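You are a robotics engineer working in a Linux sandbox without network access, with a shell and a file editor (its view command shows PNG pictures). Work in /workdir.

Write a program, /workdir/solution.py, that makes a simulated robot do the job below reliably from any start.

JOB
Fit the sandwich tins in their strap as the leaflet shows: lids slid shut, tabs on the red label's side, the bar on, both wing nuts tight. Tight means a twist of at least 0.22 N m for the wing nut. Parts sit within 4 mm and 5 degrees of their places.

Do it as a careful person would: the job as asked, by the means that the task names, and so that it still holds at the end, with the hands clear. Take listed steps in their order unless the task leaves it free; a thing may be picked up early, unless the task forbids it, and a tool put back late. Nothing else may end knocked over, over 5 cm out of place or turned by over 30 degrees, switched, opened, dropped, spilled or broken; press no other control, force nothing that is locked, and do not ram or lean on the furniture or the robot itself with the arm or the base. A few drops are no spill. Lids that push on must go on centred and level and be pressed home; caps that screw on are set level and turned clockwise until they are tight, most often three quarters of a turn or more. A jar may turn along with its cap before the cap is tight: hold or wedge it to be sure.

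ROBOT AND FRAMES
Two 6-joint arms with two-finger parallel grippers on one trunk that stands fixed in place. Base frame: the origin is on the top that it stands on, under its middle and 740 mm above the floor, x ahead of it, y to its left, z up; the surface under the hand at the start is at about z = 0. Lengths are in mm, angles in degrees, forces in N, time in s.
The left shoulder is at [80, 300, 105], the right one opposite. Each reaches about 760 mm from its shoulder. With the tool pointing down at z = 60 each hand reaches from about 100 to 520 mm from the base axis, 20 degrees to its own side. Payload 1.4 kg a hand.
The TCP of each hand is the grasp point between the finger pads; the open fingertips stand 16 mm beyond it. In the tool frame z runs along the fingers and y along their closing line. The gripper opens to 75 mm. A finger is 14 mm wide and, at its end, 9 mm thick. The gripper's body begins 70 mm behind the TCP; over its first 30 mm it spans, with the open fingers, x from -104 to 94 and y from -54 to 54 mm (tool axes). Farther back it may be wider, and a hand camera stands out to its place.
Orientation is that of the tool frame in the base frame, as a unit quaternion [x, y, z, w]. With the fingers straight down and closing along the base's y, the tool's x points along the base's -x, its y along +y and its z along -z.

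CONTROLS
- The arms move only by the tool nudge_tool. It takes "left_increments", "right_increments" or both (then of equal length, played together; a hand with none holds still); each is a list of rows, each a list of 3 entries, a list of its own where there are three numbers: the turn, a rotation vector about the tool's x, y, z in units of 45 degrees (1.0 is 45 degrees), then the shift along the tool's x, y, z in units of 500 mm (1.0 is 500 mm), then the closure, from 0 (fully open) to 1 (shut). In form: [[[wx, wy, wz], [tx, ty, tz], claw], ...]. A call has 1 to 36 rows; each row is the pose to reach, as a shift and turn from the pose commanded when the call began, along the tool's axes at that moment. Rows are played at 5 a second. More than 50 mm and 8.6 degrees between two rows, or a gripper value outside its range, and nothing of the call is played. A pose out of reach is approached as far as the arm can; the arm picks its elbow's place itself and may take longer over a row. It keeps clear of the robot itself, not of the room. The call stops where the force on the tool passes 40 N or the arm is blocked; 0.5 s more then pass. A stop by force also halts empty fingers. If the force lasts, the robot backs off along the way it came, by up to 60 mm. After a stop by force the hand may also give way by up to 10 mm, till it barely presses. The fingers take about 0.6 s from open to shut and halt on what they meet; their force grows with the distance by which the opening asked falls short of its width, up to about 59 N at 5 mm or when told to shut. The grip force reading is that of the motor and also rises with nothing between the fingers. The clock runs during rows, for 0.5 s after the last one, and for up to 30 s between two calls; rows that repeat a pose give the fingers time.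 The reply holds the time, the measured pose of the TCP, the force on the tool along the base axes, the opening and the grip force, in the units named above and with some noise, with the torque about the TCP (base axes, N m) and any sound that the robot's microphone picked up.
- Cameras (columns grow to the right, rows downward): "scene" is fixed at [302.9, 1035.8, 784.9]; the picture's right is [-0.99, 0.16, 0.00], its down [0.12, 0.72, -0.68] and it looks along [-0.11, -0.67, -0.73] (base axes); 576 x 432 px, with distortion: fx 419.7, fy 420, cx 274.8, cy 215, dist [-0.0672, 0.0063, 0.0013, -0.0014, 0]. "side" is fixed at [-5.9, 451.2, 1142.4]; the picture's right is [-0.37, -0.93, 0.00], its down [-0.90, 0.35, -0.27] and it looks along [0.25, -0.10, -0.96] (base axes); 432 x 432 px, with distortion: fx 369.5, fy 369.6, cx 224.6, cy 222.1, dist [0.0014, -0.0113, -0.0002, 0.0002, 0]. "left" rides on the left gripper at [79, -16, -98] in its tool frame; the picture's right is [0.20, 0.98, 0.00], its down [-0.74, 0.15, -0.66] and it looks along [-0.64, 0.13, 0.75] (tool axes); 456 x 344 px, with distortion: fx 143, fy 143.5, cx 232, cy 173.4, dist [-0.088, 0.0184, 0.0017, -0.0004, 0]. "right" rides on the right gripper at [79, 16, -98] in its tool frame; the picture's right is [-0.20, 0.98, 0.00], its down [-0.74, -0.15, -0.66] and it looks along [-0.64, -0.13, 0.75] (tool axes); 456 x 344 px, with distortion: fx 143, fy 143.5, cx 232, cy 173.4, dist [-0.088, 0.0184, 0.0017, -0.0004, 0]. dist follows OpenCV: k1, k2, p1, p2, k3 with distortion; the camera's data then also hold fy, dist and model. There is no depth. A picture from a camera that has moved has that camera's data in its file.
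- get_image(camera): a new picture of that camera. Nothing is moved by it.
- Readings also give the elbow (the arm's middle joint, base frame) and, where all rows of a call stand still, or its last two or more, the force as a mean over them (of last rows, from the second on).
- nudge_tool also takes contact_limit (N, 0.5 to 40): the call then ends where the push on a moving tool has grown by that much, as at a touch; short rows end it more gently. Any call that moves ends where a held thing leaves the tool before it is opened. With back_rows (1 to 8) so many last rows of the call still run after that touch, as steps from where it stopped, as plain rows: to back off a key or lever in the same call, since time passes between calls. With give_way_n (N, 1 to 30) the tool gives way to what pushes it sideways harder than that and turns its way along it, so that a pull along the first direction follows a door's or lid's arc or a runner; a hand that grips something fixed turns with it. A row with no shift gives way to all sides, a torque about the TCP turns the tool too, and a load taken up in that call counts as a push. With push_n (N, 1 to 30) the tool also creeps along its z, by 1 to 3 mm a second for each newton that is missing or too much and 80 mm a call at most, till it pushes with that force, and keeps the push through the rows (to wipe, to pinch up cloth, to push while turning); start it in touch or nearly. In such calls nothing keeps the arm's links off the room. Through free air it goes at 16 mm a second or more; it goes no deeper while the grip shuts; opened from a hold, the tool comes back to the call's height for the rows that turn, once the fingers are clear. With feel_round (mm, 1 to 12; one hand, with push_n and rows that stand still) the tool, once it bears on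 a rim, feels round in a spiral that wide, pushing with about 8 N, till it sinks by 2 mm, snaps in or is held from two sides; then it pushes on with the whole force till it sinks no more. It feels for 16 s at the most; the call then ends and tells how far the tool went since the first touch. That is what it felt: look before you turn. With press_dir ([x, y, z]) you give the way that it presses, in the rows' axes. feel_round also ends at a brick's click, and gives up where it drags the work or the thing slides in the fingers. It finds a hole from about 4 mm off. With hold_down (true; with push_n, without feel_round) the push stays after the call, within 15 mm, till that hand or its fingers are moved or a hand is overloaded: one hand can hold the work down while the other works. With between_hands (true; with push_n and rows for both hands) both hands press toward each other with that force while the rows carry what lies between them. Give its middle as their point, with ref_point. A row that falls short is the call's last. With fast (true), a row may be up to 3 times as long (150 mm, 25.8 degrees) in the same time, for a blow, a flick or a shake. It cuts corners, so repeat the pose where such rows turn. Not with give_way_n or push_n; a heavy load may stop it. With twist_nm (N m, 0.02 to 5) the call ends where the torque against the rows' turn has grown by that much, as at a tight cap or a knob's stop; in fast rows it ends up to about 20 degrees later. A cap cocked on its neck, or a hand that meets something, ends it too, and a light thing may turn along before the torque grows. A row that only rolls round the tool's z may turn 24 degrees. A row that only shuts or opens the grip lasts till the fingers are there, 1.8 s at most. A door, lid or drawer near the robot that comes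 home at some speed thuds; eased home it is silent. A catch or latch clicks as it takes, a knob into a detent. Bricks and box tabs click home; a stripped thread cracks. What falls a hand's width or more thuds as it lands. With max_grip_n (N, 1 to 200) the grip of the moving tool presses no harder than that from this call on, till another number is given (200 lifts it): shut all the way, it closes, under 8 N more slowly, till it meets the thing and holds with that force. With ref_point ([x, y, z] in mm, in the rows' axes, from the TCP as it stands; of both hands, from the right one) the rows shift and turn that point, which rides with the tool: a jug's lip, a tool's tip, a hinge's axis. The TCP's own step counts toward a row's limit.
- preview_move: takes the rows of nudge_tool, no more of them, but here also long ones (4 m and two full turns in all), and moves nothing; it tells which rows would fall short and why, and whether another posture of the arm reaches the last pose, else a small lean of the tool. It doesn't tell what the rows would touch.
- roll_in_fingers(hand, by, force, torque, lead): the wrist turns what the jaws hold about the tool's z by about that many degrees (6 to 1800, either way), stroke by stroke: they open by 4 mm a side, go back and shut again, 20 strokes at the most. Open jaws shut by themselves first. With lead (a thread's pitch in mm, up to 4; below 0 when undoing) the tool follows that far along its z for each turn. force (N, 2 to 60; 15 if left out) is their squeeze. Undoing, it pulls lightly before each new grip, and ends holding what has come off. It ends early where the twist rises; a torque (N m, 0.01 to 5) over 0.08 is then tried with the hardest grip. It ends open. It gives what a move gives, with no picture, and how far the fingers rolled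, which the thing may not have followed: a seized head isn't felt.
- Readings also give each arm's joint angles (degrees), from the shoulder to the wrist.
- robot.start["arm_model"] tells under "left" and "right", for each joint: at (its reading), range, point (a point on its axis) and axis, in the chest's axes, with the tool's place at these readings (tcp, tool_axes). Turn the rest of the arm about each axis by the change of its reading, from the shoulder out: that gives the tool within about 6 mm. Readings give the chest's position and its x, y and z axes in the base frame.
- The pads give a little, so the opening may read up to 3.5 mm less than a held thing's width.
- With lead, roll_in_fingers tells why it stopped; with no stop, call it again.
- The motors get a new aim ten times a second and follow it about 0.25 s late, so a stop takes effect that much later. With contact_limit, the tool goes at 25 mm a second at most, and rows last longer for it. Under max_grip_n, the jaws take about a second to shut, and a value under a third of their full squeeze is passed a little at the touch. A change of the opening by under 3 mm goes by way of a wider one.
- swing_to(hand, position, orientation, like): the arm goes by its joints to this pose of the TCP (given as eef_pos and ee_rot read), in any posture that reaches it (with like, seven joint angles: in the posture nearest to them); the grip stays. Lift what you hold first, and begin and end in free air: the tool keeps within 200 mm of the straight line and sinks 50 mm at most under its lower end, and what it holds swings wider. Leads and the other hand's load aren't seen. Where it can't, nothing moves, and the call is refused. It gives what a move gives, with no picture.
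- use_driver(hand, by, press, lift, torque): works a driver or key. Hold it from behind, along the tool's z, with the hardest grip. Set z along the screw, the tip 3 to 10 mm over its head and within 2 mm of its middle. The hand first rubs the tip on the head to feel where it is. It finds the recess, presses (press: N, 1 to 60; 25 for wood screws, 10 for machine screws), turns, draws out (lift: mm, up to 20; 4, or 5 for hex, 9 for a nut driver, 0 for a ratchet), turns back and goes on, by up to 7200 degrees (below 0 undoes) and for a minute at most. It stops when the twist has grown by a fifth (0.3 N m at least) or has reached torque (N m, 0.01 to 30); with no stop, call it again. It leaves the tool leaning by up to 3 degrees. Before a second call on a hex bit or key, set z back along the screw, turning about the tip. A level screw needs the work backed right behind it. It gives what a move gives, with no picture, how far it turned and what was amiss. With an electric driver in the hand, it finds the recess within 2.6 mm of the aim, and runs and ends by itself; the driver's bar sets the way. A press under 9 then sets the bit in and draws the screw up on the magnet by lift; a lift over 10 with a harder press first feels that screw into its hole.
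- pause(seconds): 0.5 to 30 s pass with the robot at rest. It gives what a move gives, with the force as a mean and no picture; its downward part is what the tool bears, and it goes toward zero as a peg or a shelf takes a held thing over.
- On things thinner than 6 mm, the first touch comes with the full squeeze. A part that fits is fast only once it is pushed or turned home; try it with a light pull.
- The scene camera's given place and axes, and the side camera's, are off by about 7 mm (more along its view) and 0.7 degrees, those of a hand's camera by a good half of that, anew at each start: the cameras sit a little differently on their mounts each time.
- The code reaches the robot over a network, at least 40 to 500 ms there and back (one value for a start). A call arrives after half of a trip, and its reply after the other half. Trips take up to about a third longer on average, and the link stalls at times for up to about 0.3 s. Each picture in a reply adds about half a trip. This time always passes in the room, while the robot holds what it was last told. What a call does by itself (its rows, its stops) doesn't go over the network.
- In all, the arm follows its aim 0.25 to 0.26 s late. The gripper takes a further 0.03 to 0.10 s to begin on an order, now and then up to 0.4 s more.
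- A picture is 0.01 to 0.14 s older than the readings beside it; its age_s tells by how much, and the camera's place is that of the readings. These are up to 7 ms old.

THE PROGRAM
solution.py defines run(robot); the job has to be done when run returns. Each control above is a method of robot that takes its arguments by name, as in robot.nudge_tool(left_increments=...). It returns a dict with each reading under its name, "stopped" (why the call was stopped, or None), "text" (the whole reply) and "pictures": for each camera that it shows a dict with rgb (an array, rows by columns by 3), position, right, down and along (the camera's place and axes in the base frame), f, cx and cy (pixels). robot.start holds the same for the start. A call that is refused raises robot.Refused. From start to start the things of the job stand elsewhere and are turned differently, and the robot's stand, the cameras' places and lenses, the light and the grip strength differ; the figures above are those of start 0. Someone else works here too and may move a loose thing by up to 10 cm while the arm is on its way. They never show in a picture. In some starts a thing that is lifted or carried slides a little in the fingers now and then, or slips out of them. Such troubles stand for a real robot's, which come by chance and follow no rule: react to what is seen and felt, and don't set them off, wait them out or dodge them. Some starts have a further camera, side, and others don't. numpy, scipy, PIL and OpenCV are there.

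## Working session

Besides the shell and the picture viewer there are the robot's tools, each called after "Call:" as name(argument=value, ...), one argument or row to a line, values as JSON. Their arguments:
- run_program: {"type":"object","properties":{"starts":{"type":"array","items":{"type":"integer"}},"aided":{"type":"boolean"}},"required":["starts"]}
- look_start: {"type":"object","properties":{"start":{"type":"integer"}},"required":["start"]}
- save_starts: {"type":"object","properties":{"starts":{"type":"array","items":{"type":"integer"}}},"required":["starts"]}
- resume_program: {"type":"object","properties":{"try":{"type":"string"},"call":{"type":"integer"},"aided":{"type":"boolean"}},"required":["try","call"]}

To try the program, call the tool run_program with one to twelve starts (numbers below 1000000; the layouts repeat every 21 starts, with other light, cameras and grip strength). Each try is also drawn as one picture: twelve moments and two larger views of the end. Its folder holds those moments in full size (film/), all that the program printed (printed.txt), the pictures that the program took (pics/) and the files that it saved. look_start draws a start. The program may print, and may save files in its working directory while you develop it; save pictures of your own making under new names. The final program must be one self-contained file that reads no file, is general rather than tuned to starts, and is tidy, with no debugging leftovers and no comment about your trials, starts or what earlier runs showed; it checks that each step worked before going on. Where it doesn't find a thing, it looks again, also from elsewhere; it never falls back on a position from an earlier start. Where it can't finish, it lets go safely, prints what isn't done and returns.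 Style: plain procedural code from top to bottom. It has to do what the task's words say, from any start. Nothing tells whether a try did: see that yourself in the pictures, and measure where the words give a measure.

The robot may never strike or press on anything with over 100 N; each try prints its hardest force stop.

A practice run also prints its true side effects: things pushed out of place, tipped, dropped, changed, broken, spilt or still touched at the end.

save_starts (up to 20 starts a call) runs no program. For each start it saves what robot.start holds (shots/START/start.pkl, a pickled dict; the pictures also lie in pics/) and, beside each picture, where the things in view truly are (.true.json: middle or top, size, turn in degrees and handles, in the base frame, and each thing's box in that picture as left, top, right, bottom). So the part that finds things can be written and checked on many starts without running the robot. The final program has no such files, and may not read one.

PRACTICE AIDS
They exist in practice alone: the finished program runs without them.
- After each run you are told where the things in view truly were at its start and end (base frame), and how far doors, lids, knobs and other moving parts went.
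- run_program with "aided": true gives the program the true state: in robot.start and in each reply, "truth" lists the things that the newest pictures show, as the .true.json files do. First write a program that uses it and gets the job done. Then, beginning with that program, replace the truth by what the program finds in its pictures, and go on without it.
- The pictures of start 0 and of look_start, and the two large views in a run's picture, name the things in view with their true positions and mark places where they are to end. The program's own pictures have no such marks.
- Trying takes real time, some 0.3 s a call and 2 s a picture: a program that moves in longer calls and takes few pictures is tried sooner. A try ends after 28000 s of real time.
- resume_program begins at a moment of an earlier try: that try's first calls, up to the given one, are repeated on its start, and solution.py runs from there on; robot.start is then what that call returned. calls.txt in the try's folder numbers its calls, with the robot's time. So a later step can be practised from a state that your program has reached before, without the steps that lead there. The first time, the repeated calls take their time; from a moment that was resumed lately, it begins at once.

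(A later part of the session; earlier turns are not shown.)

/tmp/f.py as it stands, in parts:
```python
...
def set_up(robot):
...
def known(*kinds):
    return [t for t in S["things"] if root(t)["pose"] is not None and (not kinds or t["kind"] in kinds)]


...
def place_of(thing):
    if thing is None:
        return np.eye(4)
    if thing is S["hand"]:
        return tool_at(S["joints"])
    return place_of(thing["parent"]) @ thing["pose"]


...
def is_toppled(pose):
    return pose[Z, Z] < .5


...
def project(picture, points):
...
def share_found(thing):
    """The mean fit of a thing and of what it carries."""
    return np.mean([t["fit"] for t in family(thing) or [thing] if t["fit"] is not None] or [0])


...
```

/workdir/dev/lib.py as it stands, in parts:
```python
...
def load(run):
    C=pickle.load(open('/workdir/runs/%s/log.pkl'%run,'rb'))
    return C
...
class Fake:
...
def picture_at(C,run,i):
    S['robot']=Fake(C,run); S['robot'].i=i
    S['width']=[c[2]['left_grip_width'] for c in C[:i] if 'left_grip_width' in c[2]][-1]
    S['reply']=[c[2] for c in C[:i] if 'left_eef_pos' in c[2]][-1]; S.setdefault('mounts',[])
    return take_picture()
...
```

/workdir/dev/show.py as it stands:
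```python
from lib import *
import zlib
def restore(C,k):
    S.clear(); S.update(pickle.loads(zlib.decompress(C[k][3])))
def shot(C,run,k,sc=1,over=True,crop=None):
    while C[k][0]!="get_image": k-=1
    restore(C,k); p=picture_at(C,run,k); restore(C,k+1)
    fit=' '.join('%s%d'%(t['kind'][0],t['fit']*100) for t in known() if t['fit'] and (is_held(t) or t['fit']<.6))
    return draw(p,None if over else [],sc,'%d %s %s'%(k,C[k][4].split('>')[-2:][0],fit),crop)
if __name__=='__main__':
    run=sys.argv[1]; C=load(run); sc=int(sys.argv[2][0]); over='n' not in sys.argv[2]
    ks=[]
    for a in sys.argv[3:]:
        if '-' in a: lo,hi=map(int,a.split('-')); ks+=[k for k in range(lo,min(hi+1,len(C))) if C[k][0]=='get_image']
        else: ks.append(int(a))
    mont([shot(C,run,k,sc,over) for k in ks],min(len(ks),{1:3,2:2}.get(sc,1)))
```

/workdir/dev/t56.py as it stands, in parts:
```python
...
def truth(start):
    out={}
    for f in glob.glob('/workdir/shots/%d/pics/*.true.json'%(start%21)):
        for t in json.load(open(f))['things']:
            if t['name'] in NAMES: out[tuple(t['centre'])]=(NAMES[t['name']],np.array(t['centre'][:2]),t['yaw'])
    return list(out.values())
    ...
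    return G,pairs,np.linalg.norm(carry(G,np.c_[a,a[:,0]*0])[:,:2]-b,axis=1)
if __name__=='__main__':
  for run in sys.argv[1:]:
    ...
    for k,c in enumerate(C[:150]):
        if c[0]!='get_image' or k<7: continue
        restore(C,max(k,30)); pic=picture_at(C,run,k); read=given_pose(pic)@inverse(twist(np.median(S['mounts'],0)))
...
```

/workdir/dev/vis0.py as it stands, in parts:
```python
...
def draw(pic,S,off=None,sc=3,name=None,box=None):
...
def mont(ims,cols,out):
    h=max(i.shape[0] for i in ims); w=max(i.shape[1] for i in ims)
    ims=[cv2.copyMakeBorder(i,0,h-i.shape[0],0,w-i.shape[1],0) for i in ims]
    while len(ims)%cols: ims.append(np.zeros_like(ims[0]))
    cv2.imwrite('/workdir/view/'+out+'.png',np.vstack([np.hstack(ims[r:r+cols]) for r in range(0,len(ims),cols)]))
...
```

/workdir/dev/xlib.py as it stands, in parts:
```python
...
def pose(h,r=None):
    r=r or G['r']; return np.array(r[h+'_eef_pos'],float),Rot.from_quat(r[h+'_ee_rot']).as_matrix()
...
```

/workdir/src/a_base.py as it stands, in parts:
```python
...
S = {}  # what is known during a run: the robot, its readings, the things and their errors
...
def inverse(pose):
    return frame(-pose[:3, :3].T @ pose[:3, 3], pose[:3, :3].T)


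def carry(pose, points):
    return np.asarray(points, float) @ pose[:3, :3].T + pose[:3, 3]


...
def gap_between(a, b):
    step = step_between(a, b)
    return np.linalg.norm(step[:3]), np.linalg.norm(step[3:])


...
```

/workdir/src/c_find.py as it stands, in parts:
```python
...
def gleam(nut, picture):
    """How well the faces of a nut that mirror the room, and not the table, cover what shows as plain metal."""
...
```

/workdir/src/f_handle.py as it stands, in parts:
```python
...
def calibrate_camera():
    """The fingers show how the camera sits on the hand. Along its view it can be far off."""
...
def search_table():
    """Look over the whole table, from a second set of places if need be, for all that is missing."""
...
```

```bash
cd /workdir/dev; cat > t64.py <<'E'
from t56 import *
import lib
def survey(run):
    C=load(run); set_up(Fake(C,run)); ks=[i for i,c in enumerate(C) if c[0]=='get_image']; it=iter(ks); 
    real=lib.take_picture
    def tp():
        lib.take_picture=real; p=picture_at(C,run,next(it)); lib.take_picture=tp; return p
    lib.take_picture=tp; lib.set_opening=lib.travel=lib.follow=lambda *a,**k:None; lib.swing=lambda *a:None
    try: calibrate_camera(); search_table()
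    finally: lib.take_picture=real
if __name__=='__main__':
  for run in sys.argv[1:]:
    t0=time.time()
    try: survey(run)
    except Exception as e: print(run,'ERR',repr(e)); continue
    T=truth(int(run.split('start')[1])); line=run[9:]+' %.0fs'%(time.time()-t0)+str(S['arm'][3:6].round(1))
    for t in known('strap','tin','lid','bar','nut'):
        e=min([place_of(t)[:2,3]-x[1] for x in T if x[0]==t['kind']],key=np.linalg.norm); line+=' %s%s%d,%d'%(t['kind'][0],'T'*int(is_toppled(t['pose'])),*e.round())
    print(line,flush=True)
E
(OMP_NUM_THREADS=1 timeout 570 python t64.py $(cd ../runs; ls -d 038_*) > /tmp/o1.txt 2>&1 &  OMP_NUM_THREADS=1 timeout 570 python t64.py $(cd ../runs; ls -d 047_*) > /tmp/o2.txt 2>&1; wait); cat /tmp/o1.txt /tmp/o2.txt
```

```text
142 54s[ 0.9  0.2 -1.3] s1,0 t2,1 t2,2 t2,1 t4,1 l1,1 l2,2 l0,1 l1,2 b2,1 n2,1 n1,1
143 59s[ 0.8 -0.6 -1. ] s2,0 t3,3 t3,2 t4,2 t7,2 l0,1 l-1,5 l-1,1 l0,2 b1,1 n1,2 n2,2
144 62s[ 1.4  1.1 -1. ] s1,-1 t0,2 t1,0 t3,0 t2,0 l1,1 l0,1 l1,1 l1,2 b1,0 n1,-1 n1,-1
145 57s[ 0.8  0.3 -1.2] s1,0 t2,2 t2,1 t3,2 t2,0 l0,1 l1,0 l1,2 l0,1 b1,0 n1,0 n1,0
146 66s[ 2.4  0.2 -0. ] s3,0 t3,1 t1,0 t3,1 t2,0 l3,1 l2,0 l3,0 l3,1 b2,0 n3,-2 n2,-1
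147 53s[-2.6  1.3  0.7] s3,-1 t0,0 t1,1 t3,2 t0,-2 l3,0 l4,1 l3,1 l4,-1 b2,-1 n1,-2 n3,-2
148 63s[ 1.6 -1.3  1.2] s2,0 t6,2 t5,0 t5,4 t4,1 l-2,4 l0,3 l-2,1 l-1,1 b2,0 n0,2 n2,2
149 50s[ 0.2  0.5 -2.3] s1,-1 t2,-1 t2,0 t1,0 t1,0 l2,0 l1,0 l2,1 l1,0 b1,-1 n1,-1 n18,257
150 102s[ 1.8 -1.2  0.3] s2,0 t6,0 t9,2 t5,3 t5,2 l0,2 l-1,1 l-2,2 l-2,4 b2,-1 nT2,3 n3,1
154 62s[2.2 0.6 3.6] s2,0 t5,1 t3,2 t3,1 t6,2 l0,2 l0,4 l0,1 l2,3 b1,0 n2,0 n2,0
155 58s[0.2 1.4 1.1] s1,0 t0,1 t2,1 t1,1 t2,2 l0,2 l3,1 l2,3 l1,2 b0,1 n2,-1 n0,0
156 63s[ 4.2 -1.3  0.6] s2,0 t4,2 t3,1 t5,1 t3,0 l1,1 l1,3 l2,2 l0,2 b1,0 n1,0 n2,0
157 66s[-0.2  2.9 -1.2] s1,-1 t-2,3 t-4,0 t-1,0 t-3,-2 l5,2 l7,-1 l7,2 l8,0 b1,1 n3,-4 n0,-4
158 59s[ 1.1 -3.1  2. ] s0,0 t5,-2 t7,-2 t3,-6 t2,-8 l-5,5 l-3,5 l-8,0 l-6,2 b-3,-3 n2,3 n3,0
159 61s[-7.4  2.6 -0.1] s3,1 t2,3 t-1,2 t2,5 t2,3 l3,3 l6,2 l4,1 l4,1 b3,2 n4,-2 n-1,-1
160 73s[ 0.9 -1.6 -1.4] s1,-1 t5,-1 t3,-5 t3,-2 t5,-3 l-2,4 l-5,3 l-1,2 l-3,1 b0,-2 n1,1 n0,1
161 58s[-0.2 -1.4 -0.8] s2,0 t6,4 t5,0 t4,2 t9,2 l-4,3 l-2,1 l-2,2 l-5,0 b2,-1 n2,2 n3,4
```

```bash
cd /workdir/dev; cat > t65.py <<'E'
from t64 import *
real=lib.fit_on_table; ims=[]
def fot(thing,picture,pose):
    ok=real(thing,picture,pose)
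    if thing['kind']=='nut':
        print(ok,pose[:2,3],place_of(thing)[:3,3].round(),round(share_found(thing),2),round(gleam(thing,picture),2),gap_between(place_of(S['camera']),pose)[0])
        u=project(picture,carry(inverse(place_of(S['camera'])),place_of(thing)[:3,3])).astype(int); x,y=np.clip(u,30,(426,314))
        ims.extend([draw(picture,t,5,None,(x-30,y-30,x+30,y+30)) for t in ([],[thing])])
    return ok
lib.fit_on_table=fot; lib.say=lambda *a,**k:print(*a)
survey(sys.argv[1]); mont(ims,4)
E
OMP_NUM_THREADS=1 python t65.py 038_start150
```

```text
nut lies? 1.4 1.28 0.6574348003428138 [0. 0. 1.]
True [ 90. 118.] [ 90. 119.   0.] 0.66 0.56 278.4429776444619
nut lies? 0.9 0.97 0.3555598035010682 [-0.94  0.33 -0.05]
False [ 90. 118.] [ 96. 118.   8.] 0.36 0.61 506.53134815406855
nut lies? 1.6 1.65 0.7716802431974383 [-0.89  0.   -0.45]
True [ 90. 118.] [ 92. 121.  11.] 0.77 0.87 352.31112073847993
True [216. 385.] [216. 385.   0.] 0.75 0.93 304.49684401228933
```

```bash
cd /workdir; wc -l src/*.py; ls; ls runs | tail -5; cat src/c_find.py
```

```text
  273 src/a_base.py
  313 src/b_see.py
  287 src/c_find.py
  180 src/d_room.py
  234 src/e_move.py
  385 src/f_handle.py
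  230 src/g_steps.py
   56 src/h_run.py
 1958 total
dev
pics
runs
shots
solution.py
src
src_v1
src_v2
src_v3
src_v4
src_v5
src_v6
start0
view
047_start161
047_start162
047_start163
047_start164
047_start165


# ---------------------------------------------------------------- finding things by their colours

CELL = 3.0
WORK_AREA = (-120, 930, -380, 950)
ROBOT_FEET = ((10, 110, 190, 410), (0, 120, -430, -170), (-60, 60, -60, 60))


def patch(colour, heights, area, hole=(0, 0, 0, 0)):
    """A rectangle (x0, x1, y0, y1) of a thing, less a hole, that shows a colour at all of these heights."""
    return colour, heights, area, hole


# For each kind: the headings to try, and its patches. A minus before a colour means anything else.
PATTERNS = dict(
    strap=(range(0, 360, 4), [patch("-wood", (14,), (-53, 53, -192, 192)), patch("red", (13,), (-58, -48, -45, 45)),
                              patch("wood", (10,), (-75, 75, -215, 215), (-58, 58, -197, 197))]),
    leaflet=(range(0, 360, 4), [patch("light", (0,), (4, 50, y - 70, y + 70)) for y in (-140, 0, 140)]
             + [patch("-light", (0,), (4, 20, y - 18, y + 18)) for y in (-255, 255)]
             + [patch("wood", (0,), (-14, -3, -210, 210))]),
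    tin=(range(0, 180, 6), [patch("brass", (4, 24, 46), (-49, 49, -24, 24)),
                            patch("-brass", (4, 24, 46), (-62, 62, -38, 38), (-53, 53, -29, 29))]),
    lid=(range(0, 360, 8), [patch("-wood", (7,), (-50, 50, -30, 30)), patch("red", (16,), (-47, -20, -4, 4)),
                            patch("wood", (5,), (-63, 63, -43, 43), (-54, 54, -34, 34))]),
    bar=(range(0, 180, 2), [patch("blue", (20,), (-10, 10, -192, 192)),
                            patch("-blue", (20,), (-25, 25, -210, 210), (-14, 14, -195, 195))]),
    nut=(range(0, 180, 15), [patch("plain", (7,), (-5, 5, -11, 11)),
                             patch("wood", (7,), (-30, 30, -33, 33), (-19, 19, -23, 23))]))
LEAST_SCORE = .12
NUT_MERIT = 1.25  # the least for a nut at a new place


def ramp(values, low, high):
    return np.clip((values - low) / (high - low), 0, 1)


def silhouette(picture, parts):
    """The pixels that these shapes cover, given their poses in the camera's axes."""
    mask = np.zeros(picture["rgb"].shape[:2], np.uint8)
    for shape, pose in parts:
        for solid in shape["solids"]:
            own = (shape["points"] @ solid["planes"][:, :3].T + solid["planes"][:, 3]).max(1) < .01
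            points = carry(pose, shape["points"][own])
            if (ahead := points[:, 2] > 10).any():
                pixels = np.clip(project(picture, points[ahead]), -999, 999)
                cv2.fillConvexPoly(mask, cv2.convexHull(np.int32(pixels)), 1)
    return mask


def colour_maps(picture):
    """How much each pixel looks like each colour. The gripper serves as the neutral hue, its fingers as black.
    The hand and the lids that are already shut leave no free view."""
    if "maps" not in picture:
        view = inverse(S["camera"]["pose"])
        fingers = silhouette(picture, [(picture["fingers"], view)])
        hand = fingers | silhouette(picture, [(SHAPES["gripper"], view)])
        view = view @ inverse(tool_at(picture["joints"]))
        lids = silhouette(picture, [(SHAPES["lid"], view @ place_of(t)) for t in known("lid") if t["done"]])
        red, green, blue = cv2.split(np.log(cv2.GaussianBlur(np.float32(picture["rgb"]), (0, 0), .6) + 8))
        u, v = (channel - np.median(channel[hand > 0]) for channel in (red - green, blue - green))
        maps = dict(brass=ramp(-v, .4, .6) * ramp(-v - u, 0, .2), red=ramp(u, .3, .55) * ramp(u + v, 0, .2),
                    blue=ramp(v - u, .3, .6), free=cv2.dilate(hand | lids, np.ones((9, 9))) == 0)
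        glare = ramp(np.float32(picture["rgb"][..., 0]), 240, 252)
        warm = ramp(u - v + .06 * glare, .11, .2)
        coloured = np.minimum(maps["brass"] + maps["red"] + maps["blue"], 1)
        maps.update(wood=warm * (1 - coloured), plain=(1 - warm) * (1 - coloured))
        picture["maps"] = dict(maps, light=maps["plain"] * ramp(green - np.median(green[fingers > 0]), .45, .75))
    return picture["maps"]


def cells(area):
    """The x and y of each cell of a rectangle."""
    return np.meshgrid(np.arange(area[0], area[1], CELL), np.arange(area[2], area[3], CELL), indexing="ij")


def colour_layer(pictures, colour, height, area):
    """A colour as seen from above at one height, mostly from the nearest and steepest pictures."""
    x, y = cells(area)
    total, weight = np.full(x.shape, .3e-6), np.full(x.shape, 1e-6)
    for picture in pictures:
        camera = tool_at(picture["joints"]) @ S["camera"]["pose"]
        points = carry(inverse(camera), np.dstack([x, y, np.full(x.shape, height)]))
        pixels, maps = np.float32(project(picture, points)), colour_maps(picture)
        free, shown = (cv2.remap(np.float32(maps[name]), pixels, None, cv2.INTER_LINEAR) for name in ("free", colour))
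        share = free * (points[..., 2] > 10) * (camera[2, 3] / np.linalg.norm(points, axis=2)) ** 5
        total, weight = total + share * shown, weight + share
    return np.float32(total / weight)


def within(x, y, area, margin=0.0):
    return (x > area[0] - margin) & (x < area[1] + margin) & (y > area[2] - margin) & (y < area[3] + margin)


def covered(kind, pose, x, y, margin):
    """Which cells lie within the margin of the area that a thing of this kind covers at this pose."""
    local = carry(inverse(pose), np.dstack([x, y, np.zeros(x.shape)]))
    area = (0, 900, -230, 230) if kind == "leaflet" else PATTERNS[kind][1][0][2]
    return within(local[..., 0], local[..., 1], area, margin)


def likely_places(kind, pictures, area):
    """Scores and poses at which the colours look like a thing of this kind, away from known things, best first."""
    headings, patches = PATTERNS[kind]
    layers = []
    for colour, heights, _, _ in patches:
        layer = np.min([colour_layer(pictures, colour.lstrip("-"), z, area) for z in heights], axis=0)
        layers.append(1 - layer if colour.startswith("-") else layer)
    size = CELL * np.ceil(max(np.hypot(np.abs(p[2][:2]).max(), p[2][3]) for p in patches) / CELL)
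    square = cells((-size, size + 1, -size, size + 1))
    x, y = cells(area)
    best, best_heading = np.zeros(x.shape), np.zeros(x.shape)
    for angle in headings:
        local = np.tensordot(turn(Z, -angle)[:2, :2], square, 1)
        score = 1
        for layer, (_, _, outer, hole) in zip(layers, patches):
            mask = np.float32(within(*local, outer) & ~within(*local, hole))
            score = score * cv2.filter2D(layer, -1, mask / mask.sum(), borderType=cv2.BORDER_CONSTANT)
        best_heading[score > best] = angle
        best = np.maximum(best, score)
    for other in known():
        if not is_held(other):
            best[covered(other["kind"], place_of(other), x, y, 8)] = 0
    for robot_part in ROBOT_FEET:
        best[within(x, y, robot_part)] = 0
    places = []
    while best.max() > LEAST_SCORE and len(places) < 8:
        cell = np.unravel_index(best.argmax(), best.shape)
        pose = shift(x[cell], y[cell], REST_TOP * (kind == "bar")) @ turn(Z, best_heading[cell])
        places.append((best[cell], pose))
        best[covered(kind, pose, x, y, 20)] = 0
    return places


def clearest(pictures, thing):
    """The pictures in the order of how much they show of a thing."""
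    def shown(picture):
        S["joints"] = picture["joints"]
        return expected_edges(picture, family(thing))["weight"].sum()
    return sorted(pictures, key=shown, reverse=True)


def gleam(nut, picture):
    """How well the faces of a nut that mirror the room, and not the table, cover what shows as plain metal."""
    view, maps = inverse(place_of(S["camera"])), colour_maps(picture)
    rays = carry(view, np.mgrid[-26:27, -26:27, :1].reshape(3, -1).T + carry(place_of(nut), (0, 0, 9)))
    pixels = np.float32(project(picture, rays)).reshape(53, 53, 2)
    rays /= np.linalg.norm(rays, axis=1, keepdims=True)
    normals = cast_rays([(SHAPES["nut"], view @ place_of(nut))], rays)[2]
    mirrored = rays - 2 * (rays * normals).sum(1, keepdims=True) * normals
    bright = cv2.GaussianBlur(np.float32(mirrored @ view[:3, Z] > 0).reshape(53, 53), (0, 0), .8)
    free, plain = (cv2.remap(np.float32(maps[name]), pixels, None, cv2.INTER_LINEAR) for name in ("free", "plain"))
    return 2 * (free * bright * plain).sum() / ((free * (bright**2 + plain**2)).sum() + 1e-6)


def merit(thing, picture):
    """How well a thing fits the picture. The few edges of a loose nut are not enough to go by."""
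    return share_found(thing) + (gleam(thing, picture) if thing["kind"] == "nut" and thing["parent"] is None else 0)


def best_fit(thing, picture, parent, guesses, spread, drift):
    """Fit a thing to a picture from each of these poses and keep the best. Tells whether it fits."""
    before, results = remember(), []
    for pose in guesses:
        recall(before)
        put(thing, parent, pose, spread, drift)
        match(picture, family(thing) or [thing])
        results.append((fits(thing) + merit(thing, picture), remember()))
    recall(max(results, key=lambda result: result[0])[1])
    return fits(thing)


def fit_on_table(thing, picture, pose):
    """Fit a loose thing about a pose. A nut is tried at all headings, upright and on its side;
    the way that it lay before is given the benefit of the doubt."""
    if thing["kind"] != "nut":
        return best_fit(thing, picture, None, [pose], 7 * ON_TABLE, CREEP)
    middle = shift(*carry(pose, (0, 0, 10))[:2]) @ turn(Z, heading(pose @ turn(Z, 90)) - 90)
    standing = [middle @ turn(Z, angle) @ shift(y=aside) for angle, aside in product(range(0, 180, 20), (0, -8, 8))]
    lying = [middle @ turn(Z, angle) @ shift(aside) @ side
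             for angle, aside, side in product(range(0, 360, 20), (-4, 4), SIDES)]
    groups = [(lying[:6], .25), (standing, .05), (lying[6:], 0)] if is_toppled(pose) else [(standing, .18), (lying, 0)]
    before, results = remember(), []
    for guesses, bonus in groups:
        recall(before)
        best_fit(thing, picture, None, guesses, (5, 5, 0, 0, 0, 12), CREEP)
        results.append((merit(thing, picture) + bonus, remember()))
        if results[-1][0] > 1.6:
            break
    recall(max(results, key=lambda result: result[0])[1])
    if len(results) > 1: say('nut lies?', *[round(r[0], 2) for r in results], thing['fit'], thing['pose'][2, :3])
    return fits(thing)


def shows_clearly(thing, picture):
    return share_found(thing) > CLEAR_FIT[thing["kind"]] or fits(thing) and merit(thing, picture) > 1


def find(things, pictures, area=WORK_AREA):
    """Put things of one kind at the places that look most like them and where their edges show."""
    kind, missing = things[0]["kind"], list(things)
    for thing in things:
        thing["pose"] = None
    for _, pose in likely_places(kind, pictures, area):
        thing = missing[0]
        put(thing, None, pose, 7 * ON_TABLE)
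        if kind in SHAPES and not any(fit_on_table(thing, p, pose) and (kind != "nut" or merit(thing, p) > NUT_MERIT)
                                      for p in clearest(pictures, thing)[:3]):
            thing["pose"] = None
        elif not (missing := missing[1:]):
            break
    S["joints"] = pictures[-1]["joints"]


def around(pose, distance):
    x, y = pose[:2, 3]
    return x - distance, x + distance, y - distance, y + distance


def slants(axis, angle, *heights):
    return [(turn(axis, side * angle), height) for side, height in product((-1, 1), heights)]


# How a thing that fell can come to lie: turned so about its middle, which is then this high.
MIDDLE = dict(tin=24, lid=4, bar=4)
LIES = dict(
    tin=slants(X, 25, 34) + slants(Y, 18, 38) + slants(X, 55, 38) + slants(X, 90, 25, 46) + [(np.eye(4), 47)],
    lid=slants(Y, 12, 16) + slants(Y, 30, 30) + slants(X, 25, 18, 40) + [(np.eye(4), z) for z in (28, 54)],
    bar=slants(X, 5, 22, 70) + slants(Y, 90, 24) + [(np.eye(4), z) for z in (4, 18, 58, 72)])


def mean_fit(thing, pictures):
    """Fit a thing to each picture that shows it. Gives the mean share of its edges that was found."""
    shares = []
    for picture in pictures * 2:
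        match(picture, [thing])
        shares += [] if thing["fit"] is None else [thing["fit"]]
    return np.mean(shares[len(shares) // 2:] or [0])


def find_fallen(thing, pictures):
    """Find a thing near its last place, however it lies. Tells whether it shows."""
    kind, was, before = thing["kind"], place_of(thing), remember()
    thing["pose"] = None
    trials = []
    for place in [was] + [pose for _, pose in likely_places(kind, pictures, around(was, 220))[:3]]:
        put(thing, None, place, 7 * ON_TABLE)
        picture = clearest(pictures, thing)[0]
        eye = (tool_at(picture["joints"]) @ S["camera"]["pose"])[:3, 3]
        sight = carry(place, (0, 0, MIDDLE[kind])) - eye
        fit_on_table(thing, picture, shift(*place[:2, 3], REST_TOP * (kind == "bar")) @ turn(Z, heading(place)))
        trials.append((share_found(thing), .06, remember()))
        for lie, height in LIES[kind]:
            recall(before)
            middle = shift(*eye + sight * (height - eye[2]) / sight[2]) @ turn(Z, heading(place))
            best_fit(thing, picture, None, [middle @ lie @ shift(z=-MIDDLE[kind])], (9, 9, 9, 13, 13, 13), .2)
            trials.append((share_found(thing), 0, remember()))
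        recall(before)
    results = []
    for _, bonus, memory in sorted(trials, key=lambda trial: -trial[0] - trial[1])[:5]:
        recall(memory)
        share = mean_fit(thing, pictures)
        sunk = carry(thing["pose"], body_points(kind))[:, 2].min() < -6
        results.append((0 if sunk else share + bonus, remember()))
    share, memory = max(results, key=lambda result: result[0])
    say('FALLEN', kind, [round(r[0], 2) for r in results], step_between(np.eye(4), memory[2][1 + [t is thing for t in S['things']].index(True)]['pose']))
    recall(memory if share > GOOD_FIT[kind] + .06 else before)
    S["joints"] = pictures[-1]["joints"]
    return share > GOOD_FIT[kind] + .06


def find_strap(pictures):
    """Find the strap in one picture and follow it through the others, which teaches the errors of the arm."""
    strap = S["strap"]
    strap["pose"] = None
    memory = remember()
    places = [(*place, picture) for picture in pictures
              for place in likely_places("strap", [picture], around(tool_at(picture["joints"]), 380))[:1]]
    for _, pose, first in sorted(places, key=lambda place: -place[0]):
        if best_fit(strap, first, None, [pose], 30 * ON_TABLE, CREEP):
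            shares = []
            for picture in sorted(pictures, key=lambda p: np.linalg.norm(p["joints"] - first["joints"])):
                match(picture, family(strap))
                shares += [share_found(strap)] if strap["fit"] else []
            if len(shares) > 2 and np.median(shares) > .65:
                return
        recall(memory)
```

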